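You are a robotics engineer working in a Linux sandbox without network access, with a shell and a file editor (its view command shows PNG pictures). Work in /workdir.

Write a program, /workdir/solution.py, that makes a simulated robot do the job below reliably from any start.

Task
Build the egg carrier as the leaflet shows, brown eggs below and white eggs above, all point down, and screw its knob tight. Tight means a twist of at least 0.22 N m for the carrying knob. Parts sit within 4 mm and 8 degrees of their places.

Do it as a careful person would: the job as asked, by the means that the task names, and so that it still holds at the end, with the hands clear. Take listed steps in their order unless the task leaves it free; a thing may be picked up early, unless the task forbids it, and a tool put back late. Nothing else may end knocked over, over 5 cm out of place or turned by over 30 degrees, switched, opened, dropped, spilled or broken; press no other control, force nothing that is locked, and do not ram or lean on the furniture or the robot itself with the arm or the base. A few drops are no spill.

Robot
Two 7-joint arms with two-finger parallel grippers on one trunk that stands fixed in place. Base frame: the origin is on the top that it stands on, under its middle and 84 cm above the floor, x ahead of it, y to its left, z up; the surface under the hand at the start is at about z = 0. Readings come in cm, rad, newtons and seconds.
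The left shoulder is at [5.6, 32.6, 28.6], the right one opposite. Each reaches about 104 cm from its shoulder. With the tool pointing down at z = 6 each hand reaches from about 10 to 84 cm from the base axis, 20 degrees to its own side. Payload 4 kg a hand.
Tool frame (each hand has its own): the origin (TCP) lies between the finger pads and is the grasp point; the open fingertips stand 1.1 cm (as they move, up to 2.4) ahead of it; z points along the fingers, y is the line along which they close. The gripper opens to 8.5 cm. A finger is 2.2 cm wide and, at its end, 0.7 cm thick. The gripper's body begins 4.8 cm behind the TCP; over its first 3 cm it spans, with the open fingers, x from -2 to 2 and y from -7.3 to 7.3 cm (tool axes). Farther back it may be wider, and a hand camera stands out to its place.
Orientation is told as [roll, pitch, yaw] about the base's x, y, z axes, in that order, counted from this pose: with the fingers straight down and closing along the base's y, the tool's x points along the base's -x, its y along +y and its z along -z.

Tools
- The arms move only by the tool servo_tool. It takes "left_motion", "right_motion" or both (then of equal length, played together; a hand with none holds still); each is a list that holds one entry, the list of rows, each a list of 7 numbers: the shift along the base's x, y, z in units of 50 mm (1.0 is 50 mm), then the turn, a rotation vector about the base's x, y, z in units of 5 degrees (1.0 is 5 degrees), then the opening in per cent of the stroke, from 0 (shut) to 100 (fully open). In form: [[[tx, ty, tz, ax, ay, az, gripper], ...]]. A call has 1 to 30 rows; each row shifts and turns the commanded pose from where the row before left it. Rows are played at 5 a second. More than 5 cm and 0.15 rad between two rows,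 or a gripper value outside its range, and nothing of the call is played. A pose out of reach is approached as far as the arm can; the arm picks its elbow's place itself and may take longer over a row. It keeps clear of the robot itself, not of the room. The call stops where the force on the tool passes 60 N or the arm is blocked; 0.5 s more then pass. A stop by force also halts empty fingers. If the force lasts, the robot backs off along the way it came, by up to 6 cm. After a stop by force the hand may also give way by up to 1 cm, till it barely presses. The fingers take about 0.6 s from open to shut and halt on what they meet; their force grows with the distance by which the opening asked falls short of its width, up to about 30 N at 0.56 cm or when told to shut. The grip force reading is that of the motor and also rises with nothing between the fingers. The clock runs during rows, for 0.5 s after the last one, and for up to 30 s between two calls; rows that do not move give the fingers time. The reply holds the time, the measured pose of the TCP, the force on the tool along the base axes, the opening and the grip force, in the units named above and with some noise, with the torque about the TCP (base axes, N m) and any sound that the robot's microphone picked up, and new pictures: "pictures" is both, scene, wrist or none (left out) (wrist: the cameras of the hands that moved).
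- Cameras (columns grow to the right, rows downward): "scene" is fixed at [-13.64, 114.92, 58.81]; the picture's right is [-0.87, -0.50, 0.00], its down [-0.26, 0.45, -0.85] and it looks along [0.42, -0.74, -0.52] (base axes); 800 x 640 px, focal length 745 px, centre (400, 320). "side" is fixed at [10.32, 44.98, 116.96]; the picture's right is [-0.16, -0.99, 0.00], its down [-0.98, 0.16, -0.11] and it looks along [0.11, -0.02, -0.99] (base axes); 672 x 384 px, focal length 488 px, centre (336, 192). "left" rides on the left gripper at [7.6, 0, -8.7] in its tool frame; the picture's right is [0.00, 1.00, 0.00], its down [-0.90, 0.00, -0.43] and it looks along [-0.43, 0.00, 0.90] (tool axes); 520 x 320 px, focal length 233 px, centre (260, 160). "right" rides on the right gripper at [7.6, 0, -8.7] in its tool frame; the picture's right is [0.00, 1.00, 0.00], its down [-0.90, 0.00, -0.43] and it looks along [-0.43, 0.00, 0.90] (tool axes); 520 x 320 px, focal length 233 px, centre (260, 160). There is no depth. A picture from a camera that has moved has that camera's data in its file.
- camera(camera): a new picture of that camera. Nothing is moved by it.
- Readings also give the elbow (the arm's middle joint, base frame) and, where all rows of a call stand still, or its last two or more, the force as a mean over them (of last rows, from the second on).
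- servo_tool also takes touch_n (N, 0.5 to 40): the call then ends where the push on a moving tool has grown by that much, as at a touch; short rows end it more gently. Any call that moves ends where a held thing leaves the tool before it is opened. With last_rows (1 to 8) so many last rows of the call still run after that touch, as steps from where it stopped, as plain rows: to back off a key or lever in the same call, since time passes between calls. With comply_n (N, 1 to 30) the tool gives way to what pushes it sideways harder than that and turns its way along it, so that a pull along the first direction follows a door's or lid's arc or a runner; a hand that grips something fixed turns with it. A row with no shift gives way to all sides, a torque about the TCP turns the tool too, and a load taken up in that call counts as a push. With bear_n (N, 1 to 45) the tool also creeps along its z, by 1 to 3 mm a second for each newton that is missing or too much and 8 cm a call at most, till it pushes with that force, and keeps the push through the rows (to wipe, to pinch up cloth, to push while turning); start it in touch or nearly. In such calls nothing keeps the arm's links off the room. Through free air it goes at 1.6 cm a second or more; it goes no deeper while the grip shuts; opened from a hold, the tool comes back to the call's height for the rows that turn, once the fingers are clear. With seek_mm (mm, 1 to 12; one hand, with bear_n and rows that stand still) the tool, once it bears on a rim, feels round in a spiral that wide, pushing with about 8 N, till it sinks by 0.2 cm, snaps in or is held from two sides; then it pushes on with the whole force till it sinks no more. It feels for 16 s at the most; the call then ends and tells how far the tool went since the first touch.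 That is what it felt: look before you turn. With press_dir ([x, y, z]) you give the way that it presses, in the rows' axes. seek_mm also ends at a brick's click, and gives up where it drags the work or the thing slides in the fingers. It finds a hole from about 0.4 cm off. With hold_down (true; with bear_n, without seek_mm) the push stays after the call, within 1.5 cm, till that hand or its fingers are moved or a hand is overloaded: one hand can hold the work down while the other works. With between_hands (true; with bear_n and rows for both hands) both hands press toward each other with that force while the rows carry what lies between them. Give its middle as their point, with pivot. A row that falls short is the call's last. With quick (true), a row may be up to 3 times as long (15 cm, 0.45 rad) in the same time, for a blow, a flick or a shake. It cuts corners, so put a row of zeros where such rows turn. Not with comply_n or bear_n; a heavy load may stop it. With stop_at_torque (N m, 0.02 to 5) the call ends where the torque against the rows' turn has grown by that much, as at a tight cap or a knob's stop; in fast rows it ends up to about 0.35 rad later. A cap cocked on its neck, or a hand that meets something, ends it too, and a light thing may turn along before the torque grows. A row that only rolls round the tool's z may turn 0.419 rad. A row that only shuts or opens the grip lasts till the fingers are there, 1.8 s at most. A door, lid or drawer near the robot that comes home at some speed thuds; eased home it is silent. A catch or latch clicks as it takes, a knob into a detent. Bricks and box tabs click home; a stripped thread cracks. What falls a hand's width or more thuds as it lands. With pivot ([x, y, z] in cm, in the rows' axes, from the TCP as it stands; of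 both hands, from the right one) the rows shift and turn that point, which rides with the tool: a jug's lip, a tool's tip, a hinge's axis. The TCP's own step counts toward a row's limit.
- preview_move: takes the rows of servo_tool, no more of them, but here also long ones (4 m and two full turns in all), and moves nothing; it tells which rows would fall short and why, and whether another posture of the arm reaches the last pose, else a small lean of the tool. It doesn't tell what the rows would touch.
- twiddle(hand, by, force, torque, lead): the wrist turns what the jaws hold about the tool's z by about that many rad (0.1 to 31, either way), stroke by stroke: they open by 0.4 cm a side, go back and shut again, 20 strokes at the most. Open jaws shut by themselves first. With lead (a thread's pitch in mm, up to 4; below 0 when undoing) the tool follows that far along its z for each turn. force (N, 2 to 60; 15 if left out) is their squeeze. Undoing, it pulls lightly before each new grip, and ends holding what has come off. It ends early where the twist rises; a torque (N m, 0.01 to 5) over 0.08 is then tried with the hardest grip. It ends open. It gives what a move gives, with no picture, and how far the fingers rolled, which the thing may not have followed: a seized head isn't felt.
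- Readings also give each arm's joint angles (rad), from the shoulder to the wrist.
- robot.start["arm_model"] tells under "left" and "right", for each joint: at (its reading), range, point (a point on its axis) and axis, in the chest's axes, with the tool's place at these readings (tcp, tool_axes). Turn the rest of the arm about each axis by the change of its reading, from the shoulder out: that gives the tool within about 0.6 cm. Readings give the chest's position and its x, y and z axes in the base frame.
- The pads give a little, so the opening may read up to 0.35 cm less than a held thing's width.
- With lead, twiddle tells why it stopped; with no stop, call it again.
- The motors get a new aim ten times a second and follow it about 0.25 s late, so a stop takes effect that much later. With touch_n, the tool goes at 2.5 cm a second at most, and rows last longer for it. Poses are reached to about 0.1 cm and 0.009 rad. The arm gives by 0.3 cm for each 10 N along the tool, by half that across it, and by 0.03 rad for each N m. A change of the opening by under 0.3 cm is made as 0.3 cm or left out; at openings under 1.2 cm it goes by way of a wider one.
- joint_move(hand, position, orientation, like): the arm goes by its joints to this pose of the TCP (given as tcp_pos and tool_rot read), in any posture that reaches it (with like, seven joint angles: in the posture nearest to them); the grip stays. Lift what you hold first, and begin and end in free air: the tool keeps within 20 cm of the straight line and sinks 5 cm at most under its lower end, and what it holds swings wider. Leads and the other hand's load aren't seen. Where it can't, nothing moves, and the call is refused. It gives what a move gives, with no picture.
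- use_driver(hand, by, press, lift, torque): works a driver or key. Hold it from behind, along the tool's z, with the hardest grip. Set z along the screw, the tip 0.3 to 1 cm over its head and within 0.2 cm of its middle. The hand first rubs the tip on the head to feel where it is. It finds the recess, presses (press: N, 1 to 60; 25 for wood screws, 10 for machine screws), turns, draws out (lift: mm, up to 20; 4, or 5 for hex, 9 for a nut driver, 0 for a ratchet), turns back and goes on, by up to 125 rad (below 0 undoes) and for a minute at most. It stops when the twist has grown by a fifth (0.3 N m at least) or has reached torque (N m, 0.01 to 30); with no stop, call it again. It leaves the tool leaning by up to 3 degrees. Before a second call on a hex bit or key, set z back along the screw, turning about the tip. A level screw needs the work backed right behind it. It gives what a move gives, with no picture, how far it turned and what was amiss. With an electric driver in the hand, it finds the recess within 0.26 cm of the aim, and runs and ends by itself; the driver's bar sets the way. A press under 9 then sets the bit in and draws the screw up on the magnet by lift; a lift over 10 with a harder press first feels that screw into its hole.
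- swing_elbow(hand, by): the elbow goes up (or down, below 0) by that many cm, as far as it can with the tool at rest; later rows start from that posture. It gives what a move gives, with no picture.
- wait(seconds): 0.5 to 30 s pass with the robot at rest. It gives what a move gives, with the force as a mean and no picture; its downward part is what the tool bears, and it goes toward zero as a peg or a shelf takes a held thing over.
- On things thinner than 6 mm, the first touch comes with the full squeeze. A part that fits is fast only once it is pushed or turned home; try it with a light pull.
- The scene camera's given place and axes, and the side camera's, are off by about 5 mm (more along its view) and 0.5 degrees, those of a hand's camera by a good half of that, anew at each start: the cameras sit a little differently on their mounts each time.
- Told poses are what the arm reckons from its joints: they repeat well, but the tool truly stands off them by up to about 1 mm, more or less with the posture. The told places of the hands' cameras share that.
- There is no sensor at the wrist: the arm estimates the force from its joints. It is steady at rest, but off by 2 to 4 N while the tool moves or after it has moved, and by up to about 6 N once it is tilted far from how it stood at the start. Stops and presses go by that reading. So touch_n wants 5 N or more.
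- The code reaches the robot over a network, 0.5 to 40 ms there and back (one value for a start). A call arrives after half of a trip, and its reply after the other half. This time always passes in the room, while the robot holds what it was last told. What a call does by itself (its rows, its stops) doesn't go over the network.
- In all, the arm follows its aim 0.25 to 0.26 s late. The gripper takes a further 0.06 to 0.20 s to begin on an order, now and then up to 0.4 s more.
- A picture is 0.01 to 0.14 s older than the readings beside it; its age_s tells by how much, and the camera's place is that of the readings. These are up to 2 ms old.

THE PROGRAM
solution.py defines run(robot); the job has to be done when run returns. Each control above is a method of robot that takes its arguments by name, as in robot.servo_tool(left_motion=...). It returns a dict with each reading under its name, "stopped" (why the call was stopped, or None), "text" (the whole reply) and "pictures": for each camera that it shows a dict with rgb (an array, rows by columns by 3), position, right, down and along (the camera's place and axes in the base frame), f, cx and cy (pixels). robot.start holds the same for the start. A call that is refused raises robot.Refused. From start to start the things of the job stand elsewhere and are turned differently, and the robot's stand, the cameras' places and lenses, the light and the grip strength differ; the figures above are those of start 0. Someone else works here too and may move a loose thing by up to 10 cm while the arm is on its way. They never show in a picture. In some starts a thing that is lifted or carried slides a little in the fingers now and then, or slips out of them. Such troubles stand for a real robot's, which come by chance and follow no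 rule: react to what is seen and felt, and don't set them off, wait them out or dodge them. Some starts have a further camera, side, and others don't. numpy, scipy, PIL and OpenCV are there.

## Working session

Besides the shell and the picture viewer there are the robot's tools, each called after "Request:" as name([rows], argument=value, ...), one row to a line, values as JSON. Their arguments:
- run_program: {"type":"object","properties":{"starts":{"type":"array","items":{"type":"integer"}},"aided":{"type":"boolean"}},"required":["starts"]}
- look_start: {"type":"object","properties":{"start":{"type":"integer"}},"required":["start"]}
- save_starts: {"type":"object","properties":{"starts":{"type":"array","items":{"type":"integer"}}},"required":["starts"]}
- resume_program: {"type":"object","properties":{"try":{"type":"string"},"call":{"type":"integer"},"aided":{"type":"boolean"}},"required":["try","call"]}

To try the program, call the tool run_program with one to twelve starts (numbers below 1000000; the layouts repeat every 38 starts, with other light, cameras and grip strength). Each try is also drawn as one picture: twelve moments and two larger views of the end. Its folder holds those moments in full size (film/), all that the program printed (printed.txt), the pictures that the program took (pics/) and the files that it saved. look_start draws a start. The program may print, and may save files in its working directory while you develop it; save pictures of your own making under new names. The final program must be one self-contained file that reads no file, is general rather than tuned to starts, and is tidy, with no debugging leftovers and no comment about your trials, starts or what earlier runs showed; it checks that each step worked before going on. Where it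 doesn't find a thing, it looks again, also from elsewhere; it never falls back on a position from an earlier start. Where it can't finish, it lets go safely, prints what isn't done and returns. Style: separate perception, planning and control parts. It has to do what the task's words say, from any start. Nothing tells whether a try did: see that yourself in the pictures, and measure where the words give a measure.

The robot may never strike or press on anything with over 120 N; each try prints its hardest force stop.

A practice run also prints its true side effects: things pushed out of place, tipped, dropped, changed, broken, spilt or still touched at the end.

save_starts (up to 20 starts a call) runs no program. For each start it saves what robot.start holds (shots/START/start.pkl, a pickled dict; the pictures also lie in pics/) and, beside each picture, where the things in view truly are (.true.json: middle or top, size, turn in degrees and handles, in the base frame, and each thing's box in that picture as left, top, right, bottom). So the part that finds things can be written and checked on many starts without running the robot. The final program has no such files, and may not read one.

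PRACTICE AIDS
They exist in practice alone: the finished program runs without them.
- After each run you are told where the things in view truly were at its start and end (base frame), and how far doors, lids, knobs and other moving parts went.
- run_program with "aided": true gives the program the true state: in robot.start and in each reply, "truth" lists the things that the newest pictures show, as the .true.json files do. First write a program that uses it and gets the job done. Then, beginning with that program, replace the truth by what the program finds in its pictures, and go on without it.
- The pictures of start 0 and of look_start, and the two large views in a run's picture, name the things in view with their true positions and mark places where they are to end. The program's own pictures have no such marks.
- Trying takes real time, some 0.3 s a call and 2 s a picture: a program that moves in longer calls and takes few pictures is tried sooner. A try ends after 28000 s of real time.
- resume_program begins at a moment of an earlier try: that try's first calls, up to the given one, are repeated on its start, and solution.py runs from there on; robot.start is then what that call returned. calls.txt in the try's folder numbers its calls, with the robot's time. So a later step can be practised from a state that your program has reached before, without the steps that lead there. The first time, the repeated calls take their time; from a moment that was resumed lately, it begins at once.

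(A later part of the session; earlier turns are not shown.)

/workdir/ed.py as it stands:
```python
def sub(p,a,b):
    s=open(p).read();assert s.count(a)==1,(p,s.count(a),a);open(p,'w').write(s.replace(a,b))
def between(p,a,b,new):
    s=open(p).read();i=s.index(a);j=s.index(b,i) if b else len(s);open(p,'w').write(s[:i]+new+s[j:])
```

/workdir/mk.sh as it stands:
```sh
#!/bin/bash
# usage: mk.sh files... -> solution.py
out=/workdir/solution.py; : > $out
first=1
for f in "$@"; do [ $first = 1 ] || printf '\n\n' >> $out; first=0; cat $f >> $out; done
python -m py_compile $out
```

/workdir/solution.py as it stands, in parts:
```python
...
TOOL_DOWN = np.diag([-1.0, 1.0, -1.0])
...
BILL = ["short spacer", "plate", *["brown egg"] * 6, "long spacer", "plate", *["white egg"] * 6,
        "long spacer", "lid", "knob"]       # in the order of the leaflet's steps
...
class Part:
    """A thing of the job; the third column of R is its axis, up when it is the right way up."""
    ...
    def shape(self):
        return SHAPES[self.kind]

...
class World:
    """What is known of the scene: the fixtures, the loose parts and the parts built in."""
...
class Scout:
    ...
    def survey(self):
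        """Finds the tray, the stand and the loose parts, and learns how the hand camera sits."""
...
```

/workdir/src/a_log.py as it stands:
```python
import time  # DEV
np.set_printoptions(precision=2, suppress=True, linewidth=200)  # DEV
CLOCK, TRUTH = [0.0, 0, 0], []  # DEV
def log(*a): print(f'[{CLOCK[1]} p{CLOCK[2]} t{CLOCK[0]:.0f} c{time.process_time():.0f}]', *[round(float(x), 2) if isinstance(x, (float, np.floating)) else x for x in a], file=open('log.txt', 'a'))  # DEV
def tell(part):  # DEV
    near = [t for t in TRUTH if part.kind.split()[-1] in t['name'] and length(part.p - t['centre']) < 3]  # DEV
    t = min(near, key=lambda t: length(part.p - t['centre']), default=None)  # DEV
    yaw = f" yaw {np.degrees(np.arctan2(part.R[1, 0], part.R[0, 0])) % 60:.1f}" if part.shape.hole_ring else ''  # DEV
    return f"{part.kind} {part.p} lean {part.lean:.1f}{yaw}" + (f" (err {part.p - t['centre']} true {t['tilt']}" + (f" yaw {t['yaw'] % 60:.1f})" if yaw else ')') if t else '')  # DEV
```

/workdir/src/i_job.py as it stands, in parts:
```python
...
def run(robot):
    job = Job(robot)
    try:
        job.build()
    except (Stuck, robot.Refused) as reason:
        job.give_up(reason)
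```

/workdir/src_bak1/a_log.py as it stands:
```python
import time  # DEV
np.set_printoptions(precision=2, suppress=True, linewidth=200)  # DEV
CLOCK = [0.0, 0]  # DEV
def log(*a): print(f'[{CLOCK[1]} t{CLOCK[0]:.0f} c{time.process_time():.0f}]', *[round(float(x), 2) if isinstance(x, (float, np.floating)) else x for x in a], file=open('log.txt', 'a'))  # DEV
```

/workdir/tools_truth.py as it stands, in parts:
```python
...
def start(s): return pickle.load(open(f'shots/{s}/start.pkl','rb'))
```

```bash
            stand = best_place("stand", rig.views, world.room(), patch(world.kitchen.origin + MAT_TOP * UP, 7, 0.7))
            log('fixtures', tray.p, support(tray, rig.views, room), stand and (stand.p, support(stand, rig.views, world.room())))  # DEV
            world.stand = stand if stand and support(stand, rig.views, world.room()) > 0.2 else None
        return rig.world.stand is not None

    def _search(self, group, area=None):
        """Finds the group's missing parts in the views, with closer looks at what is in doubt."""
        rig = self.rig
        if any(map(rig.world.missing, group[0])):
            for doubt in detect(group, rig.views, rig.world, area)[:3]:
                if rig.world.missing(doubt.kind):
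                    log('doubt', tell(doubt), support(doubt, rig.views, rig.world.room()))  # DEV
                    close = rig.look_round([doubt], 18 + doubt.shape.radius, 3)
                    detect(group, close or rig.views, rig.world, (doubt.p, 3.0), lenience=0.08)

    def find(self, kinds, near=None):
        """Looks for the missing parts of these kinds: round a place, if one is given, then everywhere."""
        rig, world = self.rig, self.rig.world
        rig.views = []
        for area in ([] if near is None else [(near, 13.0), (near, 22.0)]) + [None, None]:
            if not any(map(world.missing, kinds)):
                break
            if area:
                spots = world.spots(3.0, area) + 2 * UP
                if not len(spots) or not rig.look_at(spots, 13 + area[1], 3):
                    continue
            else:
                self._sweep()
            self.drop_stale(world.loose, rig.views)
            known = list(world.loose)  # DEV
            for group in SEARCH_GROUPS:
                self._search(group, area)
            log('found', area and area[1], [tell(part) for part in world.loose if part not in known], 'missing', [k for k in set(BILL) if world.missing(k)])  # DEV

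    def drop_stale(self, parts, views):
        """Forgets those of the parts that the views show to be gone, and returns them."""
        gone = [part for part in parts if presence(part, views, self.rig.room(part), 1.0) < GONE]
        for part in gone:
            log('  GONE', tell(part), presence(part, views, self.rig.room(part), 1.0))  # DEV
            self.rig.world.forget(part)
        return gone

    def examine(self, part):
        """Measures a loose part anew, from close by."""
        rig, room = self.rig, self.rig.room(part)
        views = rig.look_round([part], 16 + part.shape.radius, 3)
        if views:
            seen = measure(part, views, room, rig.world)
            log('  examined', tell(seen), 'was', part.p, part.lean, 'presence', presence(seen, views, room))  # DEV
            if presence(seen, views, room) < THERE:
                rig.world.forget(part)
                raise Lost(part.p)
            part.take_pose(seen)

    def inspect_tier(self):
        """Looks at the uppermost plate's eggs from several sides.  Those that don't sit well count
        as loose again, and those that are gone as missing."""
        rig, world = self.rig, self.rig.world
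        tier = world.tier()
        views = rig.look_round(tier[1:], 21, 3)
        if views:
            world.turn_round_post(tier, turn_on_post(tier, views, [rig.room(part) for part in tier]))
            for egg in tier[1:]:
                seen = as_built(egg, views, rig.room(egg))
                if seen is None or seen.lean > 5.0 or length(seen.p - egg.p) > 0.3:
                    world.forget(egg)
                    world.loose += [seen] if seen else []
EOF
cat > src/h_hand.py <<'EOF'
# =============================================================================
# Control: picking up and putting down
# =============================================================================

KNOB_TORQUE, KNOB_LEAD = 0.3, 1.25      # N m, and mm a turn
POST_SHOULDER = 1.8                     # the post widens this far under its top


class Handler:
    """Picks parts up and puts them down.  stroke is the grasp to which the hand has come down, if any."""

    def __init__(self, rig, scout):
        self.rig, self.scout, self.arm = rig, scout, rig.arm
        self.stroke = None

    def withdraw(self):
        """Goes straight up to where the hand came down from; an empty hand opens first."""
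        arm, grasp = self.arm, self.stroke
        if grasp:
            if arm.held is None and arm.asked < grasp.opening - 0.3:
                arm.fingers(grasp.opening)
            for _ in range(3):
                if arm.line(arm.aim[0] * (1, 1, 0) + (grasp.p[2] + grasp.rise) * UP, step=1.5):
                    break
            self.stroke = None

    def pick(self, part, grasps):
        """Takes a loose part by one of the grasps.  Tells whether the arm got to one."""
        rig, arm, world = self.rig, self.arm, self.rig.world
        number = rig.travel(grasp.q for grasp in grasps)
        if number is None:
            return False
        view = rig.snap()
        seen = locate(part, view, rig.room(part), world)
        if self.scout.drop_stale([other for other in world.loose if other is not part and length(other.p - part.p) < 11], [view]):
            raise Lost(part.p)
        world.forget(part)
        if seen is None:
            raise Lost(part.p)
        self.stroke = grasp = grasps[number].following(part, seen)
        arm.asked = grasp.opening
        arm.line(grasp.p + (grasp.rise - 1) * UP, grasp.R)
        if arm.lower(grasp.rise - 1, 2.5, step=0.35) > 0.2:
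            raise Lost(part.p)
        part = locate(seen, rig.snap(), rig.room(), world)
        if part is None or length(part.p - seen.p) > 0.35 or not arm.grip(part, grasp.width):
            log('  MISSED', arm.width)  # DEV
            raise Lost(seen.p)
        log('  gripped', arm.width, 'tool lean', angle(arm.R[:, 2], -UP), 'q', arm.q)  # DEV
        arm.held, rig.views = squeezed(part.seen_from(arm.p, arm.R), not part.is_egg), []
        self.withdraw()
        return True

    def put(self, target):
        """Sets the held part down in the target pose, or screws it there.  Tells whether it let go of it there."""
        world = self.rig.world
        self.stroke = grasp = self._hover(target)
        if grasp is None:
            return False
        self.arm.line(grasp.p + (grasp.rise - 0.7) * UP, grasp.R, step=0.7)
        if target.kind == "knob" and world.on_post(target):
            done = self._screw(grasp)
        else:
            done = self._thread(grasp, target) if world.on_post(target) else self._set_down(grasp, target)
        if done:
            self.arm.release(grasp.opening)
            self.rig.views = []
        self.withdraw()
        return done

    def put_anywhere(self):
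        """Sets the held part down on a free spot, however it lies in the fingers.  Returns the spot."""
        rig, arm = self.rig, self.arm
        spot = rig.planner(arm.held).free_spot()
        heading, tilt = grid(np.arange(0, 360, 30), (-40, -20, 0, 20, 40))
        R = tool_axes(heading, tilt)
        depth = -(carried(arm.body(), 0 * R[:, 0], R)[..., 2] - arm.body()[:, 3]).min(1)
        p = spot - (R @ arm.held.p) * (1, 1, 0) + (LOW_LAYER + 1.5 + depth[:, None]) * UP
        costs = depth + R[:, 2] @ arm.held.p + angle(R @ arm.held.axis, UP) / 30
        rig.travel(good_postures(rig.space(arm), arm.q, p, R, costs, arm.body()))
        lowest = (carried(arm.body(), arm.p[None], arm.R[None])[0, :, 2] - arm.body()[:, 3]).min()
        drop = lowest - rig.world.floor(arm.p)
        self.stroke = Grasp(arm.p - drop * UP, arm.R, arm.q, drop, arm.width, arm.width + 1.5)
        arm.lower(drop + 1.0, 2.5)
        arm.release(self.stroke.opening)
        self.withdraw()
        return arm.p

    def _see_held(self, view):
        """Notes how the held part lies in the fingers.  Tells whether the picture shows that."""
        arm = self.arm
        held = in_hand(arm.held, arm.p, arm.R, view, self.rig.world.room())
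        arm.held = held or arm.held
        return held is not None

    def _hover(self, target):
        """Brings the held part over the target.  Returns the grasp that sets it there, or None."""
        rig, arm, world = self.rig, self.arm, self.rig.world
        for _ in range(4):
            grasps = list(rig.planner(target).reach(target, Grips.of(arm.held, arm.width), True).grasps())
            number = rig.travel(grasp.q for grasp in grasps)
            if number is None:
                log('  no grasp at target', len(grasps))  # DEV
                return None
            planned, view = grasps[number], rig.snap()
            goal = arm.held.moved(planned.p, planned.R)
            if not self._see_held(view):
                return None
            if world.over_plate(target):
                tier = world.tier()
                world.turn_round_post(tier + [target, goal], turn_on_post(tier, [view], [rig.room(part) for part in tier]))
            elif world.on_post(target):
                stand = fit(world.stand, np.array([0.03, 0.03, 1e-3, 1e-4, 1e-4, 1e-4]), [view], rig.room(world.stand), NEAR_REACHES)
                log('  post seen', stand.p - world.stand.p)  # DEV
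            grasp = planned.following(arm.held.moved(planned.p, planned.R), goal, with_holes=bool(target.shape.hole_ring))
            if grasp.near(planned):
                break
        log('  hover tool lean', angle(grasp.R[:, 2], -UP), 'q', arm.q)  # DEV
        return grasp

    def _set_down(self, grasp, target):
        """Lowers the part into a hole or onto the mat.  An egg turns its plate to the leaflet's direction."""
        arm, world = self.arm, self.rig.world
        if arm.lower(arm.aim[0][2] - grasp.p[2], 1.3, step=0.2, touch=6) > 0.35:
            return False
        if world.over_plate(target):
            self._turn_round_post(world.tier() + [target], -world.tier()[0].hole_turn)
        return True

    def _turn_round_post(self, parts, degrees):
        """Turns the hand, and these parts with it, round the post, as far as the arm has room for that."""
        rig, arm = self.rig, self.arm
        space = Space(arm.chain, rig.world.solids(rig.world.built + [rig.world.stand]) + rig.fixtures(arm))
        (p, R), post, q, poses = arm.aim, rig.world.stand.p, arm.q[None], []
        steps = round(abs(degrees) / 1.5)
        for Q in spin(np.arange(1, steps + 1) * degrees / max(steps, 1)) if steps else ():
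            pose = post + Q @ (p - post), Q @ R
            q, gap, slack = space.follow(q, [pose])
            if min(gap[0], space.hand_gap(pose[0][None], pose[1][None], hand_body(arm.width))[0]) < 0.4 or slack[0] < 0.03:
                break
            poses.append(pose)
        if poses:
            arm.play(poses, touch_n=8)
            log('  turned', degrees, 'got', np.degrees(turn_between(R, arm.aim[1])[2]))  # DEV
            rig.world.turn_round_post(parts, np.degrees(turn_between(R, arm.aim[1])[2]))

    def _enter(self, height):
        """Lowers the held part onto the post till the tool is at that height, feeling for the hole where it sticks."""
        arm = self.arm
        for _ in range(3):
            if arm.p[2] < height + 0.1 or arm.lower(arm.aim[0][2] - height, 4.0, touch=6) < 0.1:
                return True
            arm.seek()
        return arm.p[2] < height + 0.1

    def _thread(self, grasp, target):
        """Slides the part down the post onto the stack, its holes in the leaflet's direction."""
        arm, seat = self.arm, grasp.p[2]
        if not self._enter(seat + grasp.rise - OVER_POST - POST_SHOULDER - 0.5):
            return False
        if arm.p[2] > seat + 0.8:
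            arm.line(arm.aim[0] * (1, 1, 0) + (seat + 0.6) * UP, step=0.8, comply_n=3)
        if self._see_held(self.rig.snap()):
            part = arm.held.moved(arm.p, arm.R)
            seat = arm.p[2] - np.clip(part.p[2] - target.p[2], -0.3, 2.0)
            if target.shape.hole_ring:
                self._turn_round_post([], -part.hole_turn)
        left = arm.lower(arm.aim[0][2] - seat + 0.25, 2.0, step=0.15, touch=6)
        log('  seated', left - 0.25, 'tool off plan', arm.p - grasp.p)  # DEV
        return left < 0.8

    def _screw(self, grasp):
        """Sets the knob on the post's thread and turns it till it is tight."""
        arm, rim = self.arm, grasp.p[2] + grasp.rise - OVER_POST
        if not self._enter(rim - 0.45):
            return False
        arm.lower(arm.aim[0][2] - grasp.p[2], 2.0, step=0.15, touch=6)
        log('  knob on', arm.p - grasp.p)  # DEV
        for _ in range(6):
            arm.twiddle(12.5, KNOB_TORQUE, KNOB_LEAD)
            log('  twiddled', arm.p - grasp.p)  # DEV
            as_built(self.rig.world.next_on_post("knob"), [self.rig.snap()], self.rig.room())  # DEV
            if arm.stopped:
                break
        return True
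EOF
cat > src/i_job.py <<'EOF'
# =============================================================================
# The job
# =============================================================================

class Job:
    """Goes through the leaflet's steps, and checks each before the next."""

    ATTEMPTS = 10

    def __init__(self, robot):
        self.rig = Rig(robot)
        self.scout = Scout(self.rig)
        self.handler = Handler(self.rig, self.scout)

    @property
    def world(self):
        return self.rig.world

    def build(self):
        self.scout.survey()
        for kind, _ in groupby(BILL):
            if kind.endswith("egg"):
                self.fill_plate(kind)
            else:
                self.place(self.world.next_on_post(kind))
        self.rig.look_round(self.world.built[-3:], 26, 2)  # DEV
        for part in self.world.built: as_built(part, self.rig.views, self.rig.room(part))  # DEV
        self.rig.rest(self.rig.arm)

    def fill_plate(self, kind):
        """Puts an egg in each hole of the uppermost plate, till all of them are seen to sit well."""
        world, plate = self.world, self.world.tier()[0]
        order = self.rig.planner(Part(kind, plate.p)).hole_order(plate)
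        for _ in range(4):
            for hole in order:
                goal = Part(kind, plate.holes()[hole] + EGG_SEAT * UP)
                if all(length(part.p - goal.p) > 2 for part in world.built):
                    self.place(goal)
            self.scout.inspect_tier()
            if len(world.tier()) == 1 + len(order):
                return
        raise Stuck(f"the {kind}s don't all sit well")

    def place(self, goal):
        """Gets a part into its place in the carrier, whatever happens to it on the way."""
        for _ in range(self.ATTEMPTS):
            log('== PLACE', goal.kind, goal.p)  # DEV
            try:
                if self._move_toward(goal) and self._confirm(goal):
                    return
            except Lost as loss:
                log('  LOST', loss.place)  # DEV
                self.handler.withdraw()
                if length((loss.place - goal.p)[:2]) < 4 and self.world.missing(goal.kind) and self._confirm(goal):
                    return
                self.scout.find(BILL, loss.place)
        raise Stuck(f"a {goal.kind} couldn't be put in its place")

    def _candidates(self, goal):
        """The loose parts that could go to the goal: one that is there already, then those that stand
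        upright, the ones outside the tray first."""
        world = self.world
        return sorted((part for part in world.loose if part.kind == goal.kind),
                      key=lambda part: (length(part.p - goal.p) > 2, part.lean > 15,
                                        world.floor(part.p) > MAT_TOP, length(part.p - goal.p)))

    def _move_toward(self, goal):
        """Takes a part to the goal, or to a stage on its way there.  Tells whether it went to the goal."""
        if not self._candidates(goal):
            self.scout.find([goal.kind])
        if not self._candidates(goal):
            raise Stuck(f"a {goal.kind} wasn't found")
        for part in self._candidates(goal):
            if part.lean > 3:
                self.scout.examine(part)
            grasps, target = self.rig.planner(part).transfer(goal)
            log('  take', tell(part), len(grasps), 'to', 'goal' if target is goal else tell(target))  # DEV
            if self.handler.pick(part, grasps):
                break
        else:
            raise Stuck(f"no {goal.kind} can be reached")
        if not any(self.handler.put(target) for _ in range(2)):
            raise Lost(self.handler.put_anywhere())
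        if target is not goal:
            self.world.loose.append(target)
            if target.lean <= 3:
                self.scout.examine(target)
        return target is goal

    def _confirm(self, goal):
        """Looks whether the part is in its place, from other sides too if need be, and counts it in if so."""
        rig, room = self.rig, self.rig.room()
        seen = as_built(goal, [rig.snap()], room)
        if seen is None or abs(seen.p[2] - goal.p[2]) > 0.3:
            seen = as_built(goal, rig.look_round([goal], 16 + goal.shape.radius, 2) or rig.views, room)
        if seen and abs(seen.p[2] - goal.p[2]) < (0.7 if goal.is_egg else 0.35):
            self.world.built.append(seen if goal.shape.hole_ring and False else goal)
            return True
        self.scout.find([goal.kind], goal.p)
        return False

    def give_up(self, reason):
        """Lets go of what the hand holds, clears the work, and tells what is left to do."""
        try:
            self.handler.withdraw()
            if self.rig.arm.held is not None:
                self.handler.put_anywhere()
            if self.world:
                self.rig.rest(self.rig.arm)
        except (Lost, self.rig.robot.Refused):
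            print("The hand couldn't be cleared as planned.")
        left = BILL[len(self.world.built):] if self.world else BILL
        print(f"Not finished: {reason}.  Still to be put in: {', '.join(left)}.")


def run(robot):
    job = Job(robot)
    try:
        job.build()
    except (Stuck, robot.Refused) as reason:
        job.give_up(reason)
EOF
./mk.sh src/*.py && wc -l solution.py && cat runs/014_start40/calls.txt | tail -3; ls runs/014_start40 runs/014_start40/pics | head -20
```

```text
2190 solution.py
20 68.4 s joint_move
21 68.4 s camera
22 68.5 s camera
runs/014_start40:
calls.txt
film
film.png
pics
printed.txt
solution.py

runs/014_start40/pics:
000_left.json
000_left.png
000_right.json
000_right.png
000_scene.json
000_scene.png
000_side.json
000_side.png
007_left.json
007_left.png
010_left.json
```

```bash
cd /workdir && python - <<'EOF'
from ed import *
sub('src/i_job.py','''        self.scout.survey()
        for kind, _ in groupby(BILL):
''','''        if RESUME: restore(self)  # DEV
        else:  # DEV
            self.scout.survey()  # DEV
        #KEEP self.scout.survey()
        for kind, _ in groupby(BILL):
            if RESUME and resumed_past(self, kind): continue  # DEV
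''')
sub('src/i_job.py','''            log('== PLACE', goal.kind, goal.p)  # DEV
''','''            log('== PLACE', goal.kind, goal.p); checkpoint(self)  # DEV
''')
sub('src/i_job.py','seen if goal.shape.hole_ring and False else goal','goal')
sub('src/i_job.py','''def run(robot):
''','''def run(robot):
    if RESUME: robot.start.setdefault('arm_model', RESUME['arm_model']); robot.start.setdefault('chest position', RESUME['chest']); [robot.start.setdefault(k, v) for k, v in RESUME['readings'].items()]  # DEV
''')
open('src/a_log.py','a').write('''import json  # DEV
RESUME = None  # DEV
def checkpoint(job):  # DEV
    w, rig, dump = job.world, job.rig, lambda ps: [(p.kind, p.p.tolist(), p.R.tolist()) for p in ps]  # DEV
    readings = {f'{a.side}_{k}': v for a in (rig.arm, rig.idle) for k, v in (('joint angles', a.q.tolist()), ('tcp_pos', a.p.tolist()), ('gripper_width', a.width), ('torque', [0, 0, 0]), ('tool_rot', Rotation.from_matrix(a.R @ TOOL_DOWN).as_euler('xyz').tolist()))}  # DEV
    print(json.dumps(dict(call=CLOCK[1], fixed=dump([w.tray, w.stand]), loose=dump(w.loose), built=dump(w.built), mount=rig.arm.mount.tolist(), arm_model=rig.robot.start['arm_model'], chest=rig.robot.start['chest position'], readings=dict(readings, time_s=CLOCK[0])), default=lambda a: a.tolist()), file=open('states.txt', 'a'))  # DEV
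def restore(job):  # DEV
    load = lambda key: [Part(k, np.array(p), np.array(R)) for k, p, R in RESUME[key]]  # DEV
    job.rig.world = w = World(load('fixed')[0]); w.stand, w.loose, w.built = load('fixed')[1], load('loose'), load('built')  # DEV
    job.rig.arm.mount[:] = RESUME['mount']; CLOCK[1] = RESUME['call']; RESUME['step'] = 0  # DEV
def resumed_past(job, kind):  # DEV
    RESUME['step'] += 6 if kind.endswith('egg') else 1  # DEV
    return RESUME['step'] <= len(RESUME['built'])  # DEV
''')
EOF
cat > rs.py <<'EOF'
"""rs.py RUN CALL: builds solution.py so that it resumes from the checkpoint of that call"""
import sys,json,subprocess,glob
subprocess.run('./mk.sh src/*.py',shell=True)
S=[json.loads(l) for l in open(glob.glob(f'runs/{sys.argv[1]}*/states.txt')[0])]
s=[s for s in S if s['call']<=int(sys.argv[2])][-1]
t=open('solution.py').read().replace('RESUME = None  # DEV','RESUME = '+repr(s)+'  # DEV');open('solution.py','w').write(t);print('resume at call',s['call'],'built',len(s['built']))
EOF
./mk.sh src/*.py; python -m pyflakes solution.py 2>&1 | head; rm -f log.txt
```

```text
python3.13: No module named pyflakes
```

Request:
run_program(starts=[0], aided=true)

```text
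start 0: the program ran to its end; ended at 1489 s after 668 calls; force stops 1, the hardest at 60 N; side effects: none; picture: runs/015_start0/film.png
truly, at the start (base frame, cm): short spacer middle [15.6, 43.9, 1.0], turned -92.0 degrees; egg plate middle [38.5, 16.5, 2.5], turned -90.0 degrees; brown egg middle [24.0, 76.8, 4.6], turned -90.0 degrees; brown egg middle [9.3, 72.6, 2.3], turned 95.0 degrees; brown egg middle [24.0, 64.8, 4.6], turned -90.0 degrees; brown egg middle [30.0, 76.8, 4.6], turned -90.0 degrees; brown egg middle [30.0, 70.8, 4.6], turned -90.0 degrees; brown egg middle [30.0, 64.8, 4.6], turned -90.0 degrees; long spacer middle [36.3, 58.5, 3.5], turned -176.0 degrees; egg plate middle [26.5, -6.7, 2.5], turned 63.0 degrees; white egg middle [36.0, 76.8, 4.6], turned -90.0 degrees; white egg middle [46.4, 51.1, 4.2], turned -175.0 degrees; white egg middle [36.0, 64.8, 4.6], turned -90.0 degrees; white egg middle [42.0, 76.8, 4.6], turned -90.0 degrees; white egg middle [42.0, 70.8, 4.6], turned -90.0 degrees; white egg middle [37.8, 50.8, 4.2], turned -20.0 degrees
truly, at the end (base frame, cm): short spacer middle [27.0, 51.5, 3.6], turned -149.0 degrees; egg plate middle [27.0, 51.4, 5.7], turned -149.0 degrees; brown egg middle [22.4, 54.0, 6.1], turned 62.0 degrees; brown egg middle [31.6, 48.8, 6.0], turned -40.0 degrees; brown egg middle [22.4, 48.8, 6.1], turned -130.0 degrees; brown egg middle [27.1, 46.1, 6.1], turned 180.0 degrees; brown egg middle [26.9, 56.7, 6.0], turned -78.0 degrees; brown egg middle [31.6, 54.2, 6.1], turned 143.0 degrees; long spacer middle [27.0, 51.6, 8.9], turned 153.0 degrees; egg plate middle [27.0, 51.5, 12.1], turned 150.0 degrees; white egg middle [36.0, 76.8, 4.6], turned -90.0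 degrees; white egg middle [46.4, 51.1, 4.2], turned -175.0 degrees; white egg middle [36.0, 64.8, 4.6], turned -90.0 degrees; white egg middle [42.0, 76.8, 4.6], turned -90.0 degrees; white egg middle [42.0, 70.8, 4.6], turned -90.0 degrees; white egg middle [37.8, 50.8, 4.2], turned -20.0 degrees
Not finished: no white egg can be reached.  Still to be put in: white egg, white egg, white egg, white egg, white egg, white egg, long spacer, lid, knob.
```

```bash
cd /workdir; ls runs/015_start0; wc runs/015_start0/log.txt; head -95 runs/015_start0/log.txt | cut -c1-250
```

```text
calls.txt
film
film.png
log.txt
pics
printed.txt
solution.py
states.txt
  439 11609 62201 runs/015_start0/log.txt
[0 p0 t0 c1] tray [(0.31, array([32.24, 68.64,  2.39])), (0.37, array([27.75, 70.67,  2.39])), (0.55, array([33.1 , 70.59,  2.4 ]))]
[23 p8 t70 c5] fixtures [32.8  70.76  2.37] 0.45 (array([26.96, 51.48,  1.95]), np.float64(0.8187032924609142))
[27 p10 t90 c31] mount [ 0.07  0.13 -0.22 -0.01 -0.19  0.14] missing []
[27 p10 t90 c31]     tray [32.95 70.74  2.38] lean 0.1 0.65
[27 p10 t90 c31]     stand [26.93 51.42  1.97] lean 0.1 0.82
[27 p10 t90 c31]     plate [26.39 -6.79  2.52] lean 0.1 yaw 2.5 (err [-0.11 -0.09  0.02] true 0 yaw 3.0) 0.75
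[27 p10 t90 c31]     plate [38.39 16.41  2.5 ] lean 0.1 yaw 30.0 (err [-0.11 -0.09 -0.  ] true 0 yaw 30.0) 0.82
[27 p10 t90 c31]     lid [31.81 37.21  2.48] lean 0.3 yaw 8.3 0.78
[27 p10 t90 c31]     brown egg [ 9.28 72.53  2.36] lean 117.8 (err [-0.02 -0.07  0.06] true 114) 0.81
[27 p10 t90 c31]     brown egg [23.92 64.74  4.62] lean 0.1 (err [-0.08 -0.06  0.02] true 0) 0.71
[27 p10 t90 c31]     brown egg [29.94 70.72  4.63] lean 0.1 (err [-0.06 -0.08  0.03] true 0) 0.74
[27 p10 t90 c31]     brown egg [29.94 76.73  4.59] lean 0.1 (err [-0.06 -0.07 -0.01] true 0) 0.67
[27 p10 t90 c31]     brown egg [23.93 76.73  4.6 ] lean 0.0 (err [-0.07 -0.07 -0.  ] true 0) 0.63
[27 p10 t90 c31]     brown egg [29.94 64.73  4.59] lean 0.1 (err [-0.06 -0.07 -0.01] true 0) 0.71
[27 p10 t90 c31]     white egg [41.93 70.72  4.62] lean 0.2 (err [-0.07 -0.08  0.02] true 0) 0.87
[27 p10 t90 c31]     white egg [35.94 76.72  4.6 ] lean 0.1 (err [-0.06 -0.08  0.  ] true 0) 0.86
[27 p10 t90 c31]     white egg [35.93 64.72  4.63] lean 0.2 (err [-0.07 -0.08  0.03] true 0) 0.87
[27 p10 t90 c31]     white egg [41.96 76.72  4.59] lean 0.1 (err [-0.04 -0.08 -0.01] true 0) 0.81
[27 p10 t90 c31]     white egg [37.72 50.72  4.24] lean 0.0 (err [-0.08 -0.08  0.04] true 0) 0.68
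[27 p10 t90 c31]     white egg [46.37 51.    4.24] lean 0.0 (err [-0.03 -0.1   0.04] true 0) 0.62
[27 p10 t90 c31]     knob [23.8  13.33  3.21] lean 0.0 0.73
[27 p10 t90 c31]     long spacer [36.22 58.42  3.48] lean 0.1 (err [-0.08 -0.08 -0.02] true 0) 0.79
[27 p10 t90 c31]     long spacer [27.16 22.59  3.5 ] lean 0.1 0.69
[27 p10 t90 c31]     short spacer [15.49 43.8   0.98] lean 90.0 (err [-0.11 -0.1  -0.02] true 90) 0.56
[27 p10 t90 c31] == PLACE short spacer [26.93 51.42  3.57]
[37 p13 t137 c32]   examined short spacer [15.54 43.81  0.97] lean 90.0 (err [-0.06 -0.09 -0.03] true 90) was [15.49 43.8   0.98] 89.99 presence 0.68
[37 p13 t137 c34]   options [np.float64(25.7), np.float64(inf), np.float64(inf), np.float64(inf)]
[37 p13 t137 c34]   take short spacer [15.54 43.81  0.97] lean 90.0 (err [-0.06 -0.09 -0.03] true 90) 4 to short spacer [39.45  1.44  2.4 ] lean 90.0
[41 p13 t147 c34]     refused 2 [-1.94  0.59 -1.82  2.53  0.61  0.29  3.05] [-1.92  0.59 -2.02  2.96  1.26  0.61  2.56] it found no way there; nothing moved
[41 p13 t147 c34]     refused 1 [-1.94  0.59 -1.82  2.53  0.61  0.29  3.05] [-1.93  0.59 -1.92  2.74  0.94  0.45  2.8 ] it found no way there; nothing moved
[41 p13 t147 c34]     refused 0 [-1.94  0.59 -1.82  2.53  0.61  0.29  3.05] [-1.94  0.59 -1.87  2.64  0.77  0.37  2.93] it found no way there; nothing moved
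[42 p13 t148 c34]     arm [34.71 33.84 20.13] [5.29 0.87 3.45] F [-0.3, -0.3, 1.7] T [0.04 0.21 0.1 ] w 8.53 | None | left hand out of reach, approached as far as the arm can: row 3 (row 3: joint 4, 7 at its end (1 is at the shoulder); short by 0.8 c
[42 p13 t148 c34]   no way 5 [-1.94  0.6  -1.84  2.53  0.61  0.34  3.05] [-1.92  0.59 -2.02  2.96  1.26  0.61  2.56]
[45 p14 t160 c34]   locate short spacer [15.59 43.8   1.  ] lean 90.0 (err [-0.01 -0.1  -0.  ] true 90) moved [ 0.05 -0.02  0.03] presence 0.76
[48 p15 t166 c34]   locate short spacer [15.81 43.78  1.  ] lean 90.0 (err [ 0.21 -0.12 -0.  ] true 90) moved [ 0.22 -0.02 -0.  ] presence 0.71
[49 p15 t167 c34]   gripped 2.0 tool lean 37.7 q [-0.98  1.1  -0.97  2.29  0.93  1.23 -0.77]
[50 p15 t169 c36]   no way None [-1.09  0.88 -1.15  2.26  0.7   1.37 -0.61] [ 0.07  1.07 -1.01  1.29  0.24  1.43  1.17]
[50 p15 t169 c36]   no grasp at target 1
[50 p15 t169 c38]   no way None [-1.09  0.88 -1.15  2.26  0.7   1.37 -0.61] [ 0.07  1.07 -1.01  1.29  0.24  1.43  1.17]
[50 p15 t169 c38]   no grasp at target 1
[55 p15 t188 c38]     arm [37.81  1.41  4.01] [ 0.   -0.03  1.03] F [-1.7, 0.0, 1.2] T [-0.09 -0.02  0.19] w 2.0 | stopped in row 24 (left hand): the force on the tool changed by as much as was asked; the commanded pose now lies on the row's lin | le
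[56 p15 t189 c38]     arm [37.77  1.44  4.  ] [-0.04 -0.    1.02] F [-1.2, 0.6, 1.5] T [-0.16 -0.04  0.04] w 2.0 | stopped in row 4 (left hand): the force on the tool changed by as much as was asked; the commanded pose now lies on the row's line | le
[58 p15 t192 c38]   LOST [37.84  1.5  12.99]
[64 p18 t208 c40] found 13.0 ['short spacer [39.03  1.37  2.38] lean 0.0 (err [-0.17 -0.13 -0.02] true 180)'] missing []
[64 p18 t208 c40] == PLACE short spacer [26.93 51.42  3.57]
[64 p18 t208 c41]   options [np.float64(4.5)]
[64 p18 t208 c41]   take short spacer [39.03  1.37  2.38] lean 0.0 (err [-0.17 -0.13 -0.02] true 180) 4 to goal
[66 p18 t213 c41]     arm [ 25.14 -11.55   8.92] [-10.55  -9.49  -2.62] F [-1.2, -0.5, 1.0] T [ 0.06 -0.13  0.05] w 3.48 | stopped (left hand): the arm was blocked (forearm on something outside); the commanded pose is now the measured one | the left 
[66 p18 t213 c41]   no way 3 [ 0.48  1.31 -0.96  1.06  0.21  1.56  0.87] [ 0.14  1.13 -0.91  1.15  0.17  1.58  0.94]
[66 p18 t213 c43]   no way None [ 0.48  1.31 -0.96  1.06  0.21  1.56  0.87] [ 0.09  1.08 -1.05  1.27  0.19  1.45  1.19]
[72 p19 t226 c44]   locate short spacer [39.03  1.37  2.4 ] lean 0.0 (err [-0.17 -0.13  0.  ] true 180) moved [0.   0.   0.02] presence 0.5
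[75 p20 t234 c44]   locate short spacer [39.1   1.39  2.39] lean 0.0 (err [-0.1  -0.11 -0.01] true 180) moved [ 0.06  0.02 -0.01] presence 0.7
[76 p20 t235 c44]   gripped 1.89 tool lean 44.81 q [ 0.95  0.91 -0.48  2.04  1.5   1.16  0.29]
[81 p21 t246 c45]   in hand short spacer [32.81 51.54 30.49] lean 46.5 (err [ 0.01 -0.26 -0.31] true 132) slid [-0.29 -0.04  0.07] [-0.41 -8.27 -3.05] presence 0.61 misfit 0.46
[81 p21 t246 c45]   post seen [-0.01  0.01  0.  ]
[82 p21 t247 c45]     arm [32.33 50.47 31.66] [0.61 0.06 0.97] F [0.4, -0.8, 2.0] T [ 0.11 -0.04  0.09] w 1.89 | stopped (left hand): the arm was blocked; the commanded pose is now the measured one | the left wrist leant on something, up to 18 N hard
[82 p21 t247 c45]   no way 1 [-0.78  0.1  -0.43  1.76  0.26  1.4  -1.44] [-0.65  0.17 -0.37  1.74  0.32  1.47 -1.45]
[85 p22 t249 c45]   in hand short spacer [30.52 51.33 30.71] lean 50.0 (err [-0.08 -0.17 -0.29] true 130) slid [ 0.04 -0.03 -0.03] [ 0.13  1.54 -0.76] presence 0.64 misfit 0.36
[85 p22 t249 c45]   post seen [-0.02  0.02  0.  ]
[85 p22 t249 c45]   hover tool lean 38.1 q [-0.79  0.04 -0.4   1.77  0.23  1.4  -1.55]
[87 p22 t254 c45]     arm [26.16 52.12 24.03] [ 0.04 -0.1   2.18] F [1.5, 0.6, 3.7] T [0.05 0.37 0.14] w 1.89 | stopped in row 7 (left hand): the force on the tool changed by as much as was asked; the commanded pose now lies on the row's line | left 
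[88 p22 t256 c45]     arm [26.14 52.16 24.06] [ 0.02 -0.06  2.21] F [2.8, -1.0, 5.5] T [0.03 0.26 0.03] w 1.89 | stopped in row 4 (left hand): the force on the tool changed by as much as was asked; the commanded pose now lies on the row's line | left
[89 p22 t268 c45]     arm [26.5  51.9  17.03] None F [0.0, 0.3, 6.4] T [-0.21  0.04  0.24] w 1.89 | None | left joints allow a turn about the tool's z of: [6.109, -2.618] the left tool went since the first touch: [0.36, -0.27, -7.01] hardest press of
[90 p22 t271 c45]     arm [26.49 51.9   6.19] None F [-1.1, 1.2, 1.9] T [-0.08  0.06  0.21] w 1.89 | None | left joints allow a turn about the tool's z of: [5.585, -3.142] hardest press of base, trunk or arm so far: 57 N stops so far: 2
[91 p23 t271 c45]   in hand short spacer [27.11 51.27  3.87] lean 2.6 (err [ 0.21 -0.23 -0.13] true 179) slid [0.   0.   0.02] [ 0.45 -4.28  4.8 ] presence 0.64 misfit 0.35
[92 p23 t272 c45]     arm [26.48 51.91  6.05] [-0.01  0.01  0.41] F [-0.4, -0.6, -1.0] T [ 0.01 -0.02  0.26] w 1.89 | stopped in row 5 (left hand): the force on the tool changed by as much as was asked; the commanded pose now lies on the row's line |
[93 p23 t274 c45]     arm [26.49 51.91  6.  ] [0.   0.01 0.36] F [-0.3, 0.8, -1.3] T [-0.07  0.11  0.09] w 1.89 | stopped in row 4 (left hand): the force on the tool changed by as much as was asked; the commanded pose now lies on the row's line | lef
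[93 p23 t274 c45]   seated 0.11 tool off plan [ 0.37 -0.31  0.25]
[96 p24 t278 c45]   built short spacer [26.92 51.41  3.52] lean 1.2 (err [-0.08 -0.09 -0.08] true 180) off [-0.02 -0.01 -0.05] presence 0.76 1
[96 p24 t278 c45] == PLACE plate [26.93 51.42  5.67]
[96 p24 t278 c46]   options [np.float64(4.5)]
[96 p24 t278 c46]   take plate [38.39 16.41  2.5 ] lean 0.1 yaw 30.0 (err [-0.11 -0.09 -0.  ] true 0 yaw 30.0) 4 to goal
[99 p24 t290 c47]     arm [22.85 11.6  13.94] [-10.02   4.14  -2.32] F [2.3, -0.3, 0.8] T [0.12 0.17 0.02] w 2.73 | stopped (left hand): the arm was blocked (forearm on something outside); the commanded pose is now the measured one | the left forearm
[99 p24 t290 c47]   no way 4 [ 0.36  0.65 -0.22  1.88 -0.26  1.27  1.11] [ 0.17  0.71 -0.41  1.57 -0.2   1.34  1.28]
[99 p24 t290 c49]   no way None [ 0.36  0.65 -0.22  1.88 -0.26  1.27  1.11] [-0.22  1.16 -1.11  1.38  0.45  1.66 -2.22]
[100 p24 t292 c49]     arm [24.33 10.99 14.15] [-11.78   2.29  -2.82] F [0.7, -0.1, 1.2] T [-0.03  0.02  0.22] w 2.73 | stopped (left hand): the force on the tool passed its limit at 60 N (the readings are from after the stop); the commanded pose is 
[100 p24 t292 c49]   no way 1 [ 0.34  0.65 -0.23  1.85 -0.26  1.27  1.14] [ 0.11  0.68 -0.39  1.61 -0.23  1.29  1.35]
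[102 p24 t295 c49]     arm [29.5   8.56 11.81] [-4.27  3.32 -6.96] F [0.3, -1.4, 0.5] T [ 0.19 -0.02  0.01] w 2.73 | stopped (left hand): the arm was blocked (forearm on something outside); the commanded pose is now the measured one | the left forear
[102 p24 t295 c49]   no way 2 [ 0.17  0.64 -0.52  1.87 -0.04  1.    1.3 ] [ 0.17  0.53 -0.53  1.72 -0.09  1.12  1.4 ]
[102 p24 t295 c50]   options [np.float64(4.6)]
[102 p24 t295 c50]   take plate [26.39 -6.79  2.52] lean 0.1 yaw 2.5 (err [-0.11 -0.09  0.02] true 0 yaw 3.0) 4 to goal
[106 p25 t307 c50]   locate plate [26.43 -6.78  2.51] lean 0.1 yaw 2.7 (err [-0.07 -0.08  0.01] true 0 yaw 3.0) moved [ 0.04  0.01 -0.01] presence 0.84
[109 p26 t312 c51]   locate plate [26.43 -6.75  2.55] lean 0.2 yaw 2.5 (err [-0.07 -0.05  0.05] true 0 yaw 3.0) moved [-0.    0.03  0.04] presence 0.77
[110 p26 t314 c51]   gripped 2.08 tool lean 37.59 q [ 0.72  0.74  0.1   2.13 -1.41  0.73 -0.44]
[114 p26 t323 c51]     arm [27.45 46.55 34.96] [ 0.9  -2.25  0.85] F [-0.9, -0.8, -1.4] T [ 0.11 -0.1   0.15] w 2.08 | stopped (left hand): the arm was blocked (forearm on something outside); the commanded pose is now the measured one | the left fore
[114 p26 t323 c51]   no way 4 [-0.26  0.14 -0.04  1.7   0.29  1.72 -1.15] [-0.44  0.36 -0.05  1.7   0.37  1.61 -1.22]
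[114 p26 t323 c51]   no grasp at target 1
[115 p26 t324 c51]     arm [27.57 47.14 34.93] [ 0.94 -3.42  1.61] F [-0.3, -1.0, -0.1] T [ 0.14  0.05 -0.02] w 2.08 | stopped (left hand): the arm was blocked (forearm on something outside); the commanded pose is now the measured one | the left fore
[115 p26 t324 c51]   no way 2 [-0.26  0.14 -0.03  1.69  0.3   1.72 -1.15] [-0.44  0.36 -0.05  1.7   0.37  1.61 -1.22]
[115 p26 t324 c51]   no grasp at target 1
[119 p26 t340 c52]     arm [28.94  0.71  4.88] [-0.01 -0.02  0.69] F [-1.5, -1.2, 0.6] T [ 0.04 -0.17  0.15] w 2.08 | stopped in row 27 (left hand): the force on the tool changed by as much as was asked; the commanded pose now lies on the row's lin |
[120 p26 t341 c52]     arm [28.91  0.69  4.88] [-0.04 -0.04  0.69] F [-1.5, -2.2, 0.3] T [ 0.26 -0.04  0.17] w 2.08 | stopped in row 4 (left hand): the force on the tool changed by as much as was asked; the commanded pose now lies on the row's line |
[122 p26 t344 c52]   LOST [28.93  0.74 14.21]
[128 p29 t365 c54] found 13.0 ['plate [28.83  1.25  2.47] lean 0.0 yaw 30.2 (err [-0.07 -0.05 -0.03] true 0 yaw 30.0)'] missing []
[128 p29 t365 c54] == PLACE plate [26.93 51.42  5.67]
```

```bash
cd /workdir && grep -A1 -E "blocked|limit|leant" runs/015_start0/log.txt | grep -v '^--' | sed -E 's/F \[.*\] w [0-9.]+ //; s/the commanded pose is now the measured one//' | cut -c1-420 | head -60
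```

```text
[66 p18 t213 c41]     arm [ 25.14 -11.55   8.92] [-10.55  -9.49  -2.62] | stopped (left hand): the arm was blocked (forearm on something outside);  | the left forearm leant on something, up to 61 N hardest press of base, trunk or arm so far: 57 N stops so far: 1
[66 p18 t213 c41]   no way 3 [ 0.48  1.31 -0.96  1.06  0.21  1.56  0.87] [ 0.14  1.13 -0.91  1.15  0.17  1.58  0.94]
[82 p21 t247 c45]     arm [32.33 50.47 31.66] [0.61 0.06 0.97] | stopped (left hand): the arm was blocked;  | the left wrist leant on something, up to 18 N hardest press of base, trunk or arm so far: 57 N stops so far: 2
[82 p21 t247 c45]   no way 1 [-0.78  0.1  -0.43  1.76  0.26  1.4  -1.44] [-0.65  0.17 -0.37  1.74  0.32  1.47 -1.45]
[99 p24 t290 c47]     arm [22.85 11.6  13.94] [-10.02   4.14  -2.32] | stopped (left hand): the arm was blocked (forearm on something outside);  | the left forearm leant on something, up to 31 N hardest press of base, trunk or arm so far: 57 N stops so far: 3
[99 p24 t290 c47]   no way 4 [ 0.36  0.65 -0.22  1.88 -0.26  1.27  1.11] [ 0.17  0.71 -0.41  1.57 -0.2   1.34  1.28]
[100 p24 t292 c49]     arm [24.33 10.99 14.15] [-11.78   2.29  -2.82] | stopped (left hand): the force on the tool passed its limit at 60 N (the readings are from after the stop); the commanded pose is  | the left forearm leant on something, up to 36 N hardest press of base, trunk or arm so far: 57 N stops so far: 4, the hardest at 60 N
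[100 p24 t292 c49]   no way 1 [ 0.34  0.65 -0.23  1.85 -0.26  1.27  1.14] [ 0.11  0.68 -0.39  1.61 -0.23  1.29  1.35]
[102 p24 t295 c49]     arm [29.5   8.56 11.81] [-4.27  3.32 -6.96] | stopped (left hand): the arm was blocked (forearm on something outside);  | the left forearm leant on something, up to 47 N hardest press of base, trunk or arm so far: 57 N stops so far: 5, the hardest at 60 N
[102 p24 t295 c49]   no way 2 [ 0.17  0.64 -0.52  1.87 -0.04  1.    1.3 ] [ 0.17  0.53 -0.53  1.72 -0.09  1.12  1.4 ]
[114 p26 t323 c51]     arm [27.45 46.55 34.96] [ 0.9  -2.25  0.85] | stopped (left hand): the arm was blocked (forearm on something outside);  | the left forearm leant on something, up to 30 N hardest press of base, trunk or arm so far: 57 N stops so far: 6, the hardest at 60 N
[114 p26 t323 c51]   no way 4 [-0.26  0.14 -0.04  1.7   0.29  1.72 -1.15] [-0.44  0.36 -0.05  1.7   0.37  1.61 -1.22]
[115 p26 t324 c51]     arm [27.57 47.14 34.93] [ 0.94 -3.42  1.61] | stopped (left hand): the arm was blocked (forearm on something outside);  | the left forearm leant on something, up to 31 N hardest press of base, trunk or arm so far: 57 N stops so far: 7, the hardest at 60 N
[115 p26 t324 c51]   no way 2 [-0.26  0.14 -0.03  1.69  0.3   1.72 -1.15] [-0.44  0.36 -0.05  1.7   0.37  1.61 -1.22]
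[131 p29 t372 c55]     arm [28.61 11.4  11.36] [-6.46  4.65 -5.81] | stopped (left hand): the arm was blocked (forearm on something outside);  | the left forearm leant on something, up to 25 N hardest press of base, trunk or arm so far: 57 N stops so far: 8, the hardest at 60 N
[131 p29 t372 c55]   no way 3 [ 0.27  0.69 -0.47  1.8   0.06  1.16  1.12] [ 0.17  0.71 -0.41  1.57 -0.2   1.34  1.28]
[132 p29 t373 c55]     arm [28.17 10.37 11.66] [-5.6   5.13 -7.11] | stopped (left hand): the arm was blocked;  | the left forearm leant on something, up to 61 N hardest press of base, trunk or arm so far: 57 N stops so far: 9, the hardest at 60 N
[132 p29 t373 c55]   no way 1 [ 0.26  0.69 -0.5   1.8   0.04  1.16  1.16] [ 0.17  0.53 -0.53  1.72 -0.09  1.12  1.4 ]
[144 p31 t395 c56]     arm [27.75 51.44 35.41] [-1.34 -2.8   5.66] | stopped (left hand): the arm was blocked (forearm on something outside);  | the left forearm leant on something, up to 57 N hardest press of base, trunk or arm so far: 57 N stops so far: 10, the hardest at 60 N
[144 p31 t395 c56]   no way 3 [-0.38  0.14 -0.12  1.69  0.41  1.68 -1.19] [-0.48  0.29 -0.14  1.7   0.42  1.57 -1.33]
[145 p31 t396 c56]     arm [28.35 51.56 35.17] [-0.74 -2.68  5.42] | stopped (left hand): the arm was blocked (forearm on something outside);  | the left forearm leant on something, up to 48 N hardest press of base, trunk or arm so far: 57 N stops so far: 11, the hardest at 60 N
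[145 p31 t396 c56]   no way 1 [-0.38  0.14 -0.12  1.69  0.41  1.66 -1.21] [-0.48  0.29 -0.14  1.7   0.42  1.57 -1.33]
[161 p34 t446 c63]     arm [24.39  7.22 15.07] [-6.57 -1.27 -0.51] | stopped (left hand): the arm was blocked (forearm on something outside);  | the left forearm leant on something, up to 59 N hardest press of base, trunk or arm so far: 57 N stops so far: 12, the hardest at 60 N
[161 p34 t446 c63]   no way 4 [ 0.26  0.64 -0.4   1.84 -0.27  1.2   0.92] [ 0.1   0.63 -0.4   1.67 -0.21  1.25  1.34]
[163 p34 t449 c63]     arm [26.62  9.2  16.22] [-7.21  3.06 -2.89] | stopped (left hand): the arm was blocked (forearm on something outside);  | the left forearm leant on something, up to 68 N hardest press of base, trunk or arm so far: 57 N stops so far: 13, the hardest at 60 N
[163 p34 t449 c63]   no way 2 [ 0.25  0.51 -0.5   1.88 -0.06  1.12  1.31] [ 0.16  0.47 -0.54  1.78 -0.06  1.06  1.38]
[165 p34 t454 c64]     arm [20.52 -2.26 15.04] [-3.64  0.74 -0.73] | stopped (left hand): the arm was blocked (forearm on something outside);  | the left forearm leant on something, up to 33 N hardest press of base, trunk or arm so far: 57 N stops so far: 14, the hardest at 60 N
[165 p34 t454 c64]   no way 2 [ 0.27  0.89 -0.9   1.66  0.06  1.19  0.91] [ 0.18  0.95 -0.96  1.58  0.08  1.23  0.87]
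[176 p36 t476 c65]     arm [21.26 50.77 28.42] [ 4.6  -6.33  0.69] | stopped (left hand): the arm was blocked (forearm on something outside);  | the left forearm leant on something, up to 30 N hardest press of base, trunk or arm so far: 57 N stops so far: 15, the hardest at 60 N
[176 p36 t476 c65]   no way 3 [-0.18  0.21 -0.08  2.05  0.56  1.54 -0.96] [-0.44  0.36 -0.05  1.7   0.37  1.61 -1.22]
[177 p36 t477 c65]     arm [21.21 50.17 28.68] [-2.64 -2.51 -3.67] | stopped (left hand): the arm was blocked (forearm on something outside);  | the left forearm leant on something, up to 49 N hardest press of base, trunk or arm so far: 57 N stops so far: 16, the hardest at 60 N
[177 p36 t477 c65]   no way 2 [-0.18  0.21 -0.08  2.04  0.53  1.55 -0.96] [-0.44  0.36 -0.05  1.7   0.37  1.61 -1.22]
[192 p39 t531 c68]     arm [20.95 14.66 13.52] [-12.34   1.    -1.28] | stopped (left hand): the arm was blocked (forearm on something outside);  | the left forearm leant on something, up to 27 N hardest press of base, trunk or arm so far: 57 N stops so far: 17, the hardest at 60 N
[192 p39 t531 c68]   no way 4 [ 0.38  0.81 -0.29  1.8  -0.12  1.44  0.64] [ 0.07  0.79 -0.32  1.52 -0.18  1.45  1.23]
[196 p39 t539 c70]     arm [32.66  5.58 22.46] [-1.17 -0.56  3.35] | stopped (left hand): the arm was blocked (forearm on something outside);  | the left forearm leant on something, up to 58 N hardest press of base, trunk or arm so far: 57 N stops so far: 18, the hardest at 60 N
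[196 p39 t539 c70]   no way 4 [ 0.16  0.39 -0.57  1.77 -0.09  1.11  1.36] [ 0.16  0.47 -0.54  1.78 -0.06  1.06  1.38]
[206 p41 t558 c71]     arm [18.97 57.47 28.61] [-8.7   3.72  0.4 ] | stopped (left hand): the arm was blocked (forearm on something outside);  | the left forearm leant on something, up to 49 N hardest press of base, trunk or arm so far: 57 N stops so far: 19, the hardest at 60 N
[206 p41 t558 c71]   no way 3 [-0.34  0.23  0.01  2.04  0.65  1.46 -0.8 ] [-0.43  0.36 -0.05  1.7   0.37  1.61 -1.22]
[207 p41 t558 c71]     arm [18.67 56.99 28.56] [-9.    3.24  0.35] | stopped (left hand): the arm was blocked (forearm on something outside);  | the left forearm leant on something, up to 53 N hardest press of base, trunk or arm so far: 57 N stops so far: 20, the hardest at 60 N
[207 p41 t558 c71]   no way 1 [-0.33  0.23  0.02  2.04  0.64  1.47 -0.82] [-0.43  0.36 -0.05  1.7   0.37  1.61 -1.22]
[482 p112 t1142 c112]     arm [29.05 56.17 15.12] [-2.26  1.83  0.01] | stopped (left hand): the arm was blocked (hand on something outside);  | the left wrist leant on something, up to 18 N hardest press of base, trunk or arm so far: 57 N stops so far: 21, the hardest at 60 N
[482 p112 t1142 c112]   no way 3 [-1.12  0.54 -0.68  1.9   0.49  1.16 -1.7 ] [-1.04  0.51 -0.66  1.91  0.47  1.11 -1.7 ]
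[635 p151 t1450 c134]     arm [39.34 55.35 18.53] [0.74 4.13 6.57] | stopped in row 9 (left hand): the arm was blocked (forearm on something outside);  | left joints allow a turn about the tool's z of: [1.222, -6.283] the left forearm leant on something, up to 23 N hardest press of base, trunk or arm so far: 57 N stops so far: 22, the hardest at 60 N
[637 p152 t1454 c134]   locate white egg [37.69 50.69  4.25] lean 0.0 (err [-0.11 -0.11  0.05] true 0) moved [-0.03 -0.02 -0.  ] presence 0.83
[655 p155 t1489 c138]     arm [38.19 51.47 12.16] [-0.43  0.24 -0.81] | None | the left forearm leant on something, up to 43 N hardest press of base, trunk or arm so far: 57 N stops so far: 22, the hardest at 60 N
[655 p155 t1489 c138]   no way 5 [-0.9   1.21 -1.23  1.43  0.87  1.92 -0.95] [-0.91  1.24 -1.32  1.43  0.91  1.97 -1.  ]
```

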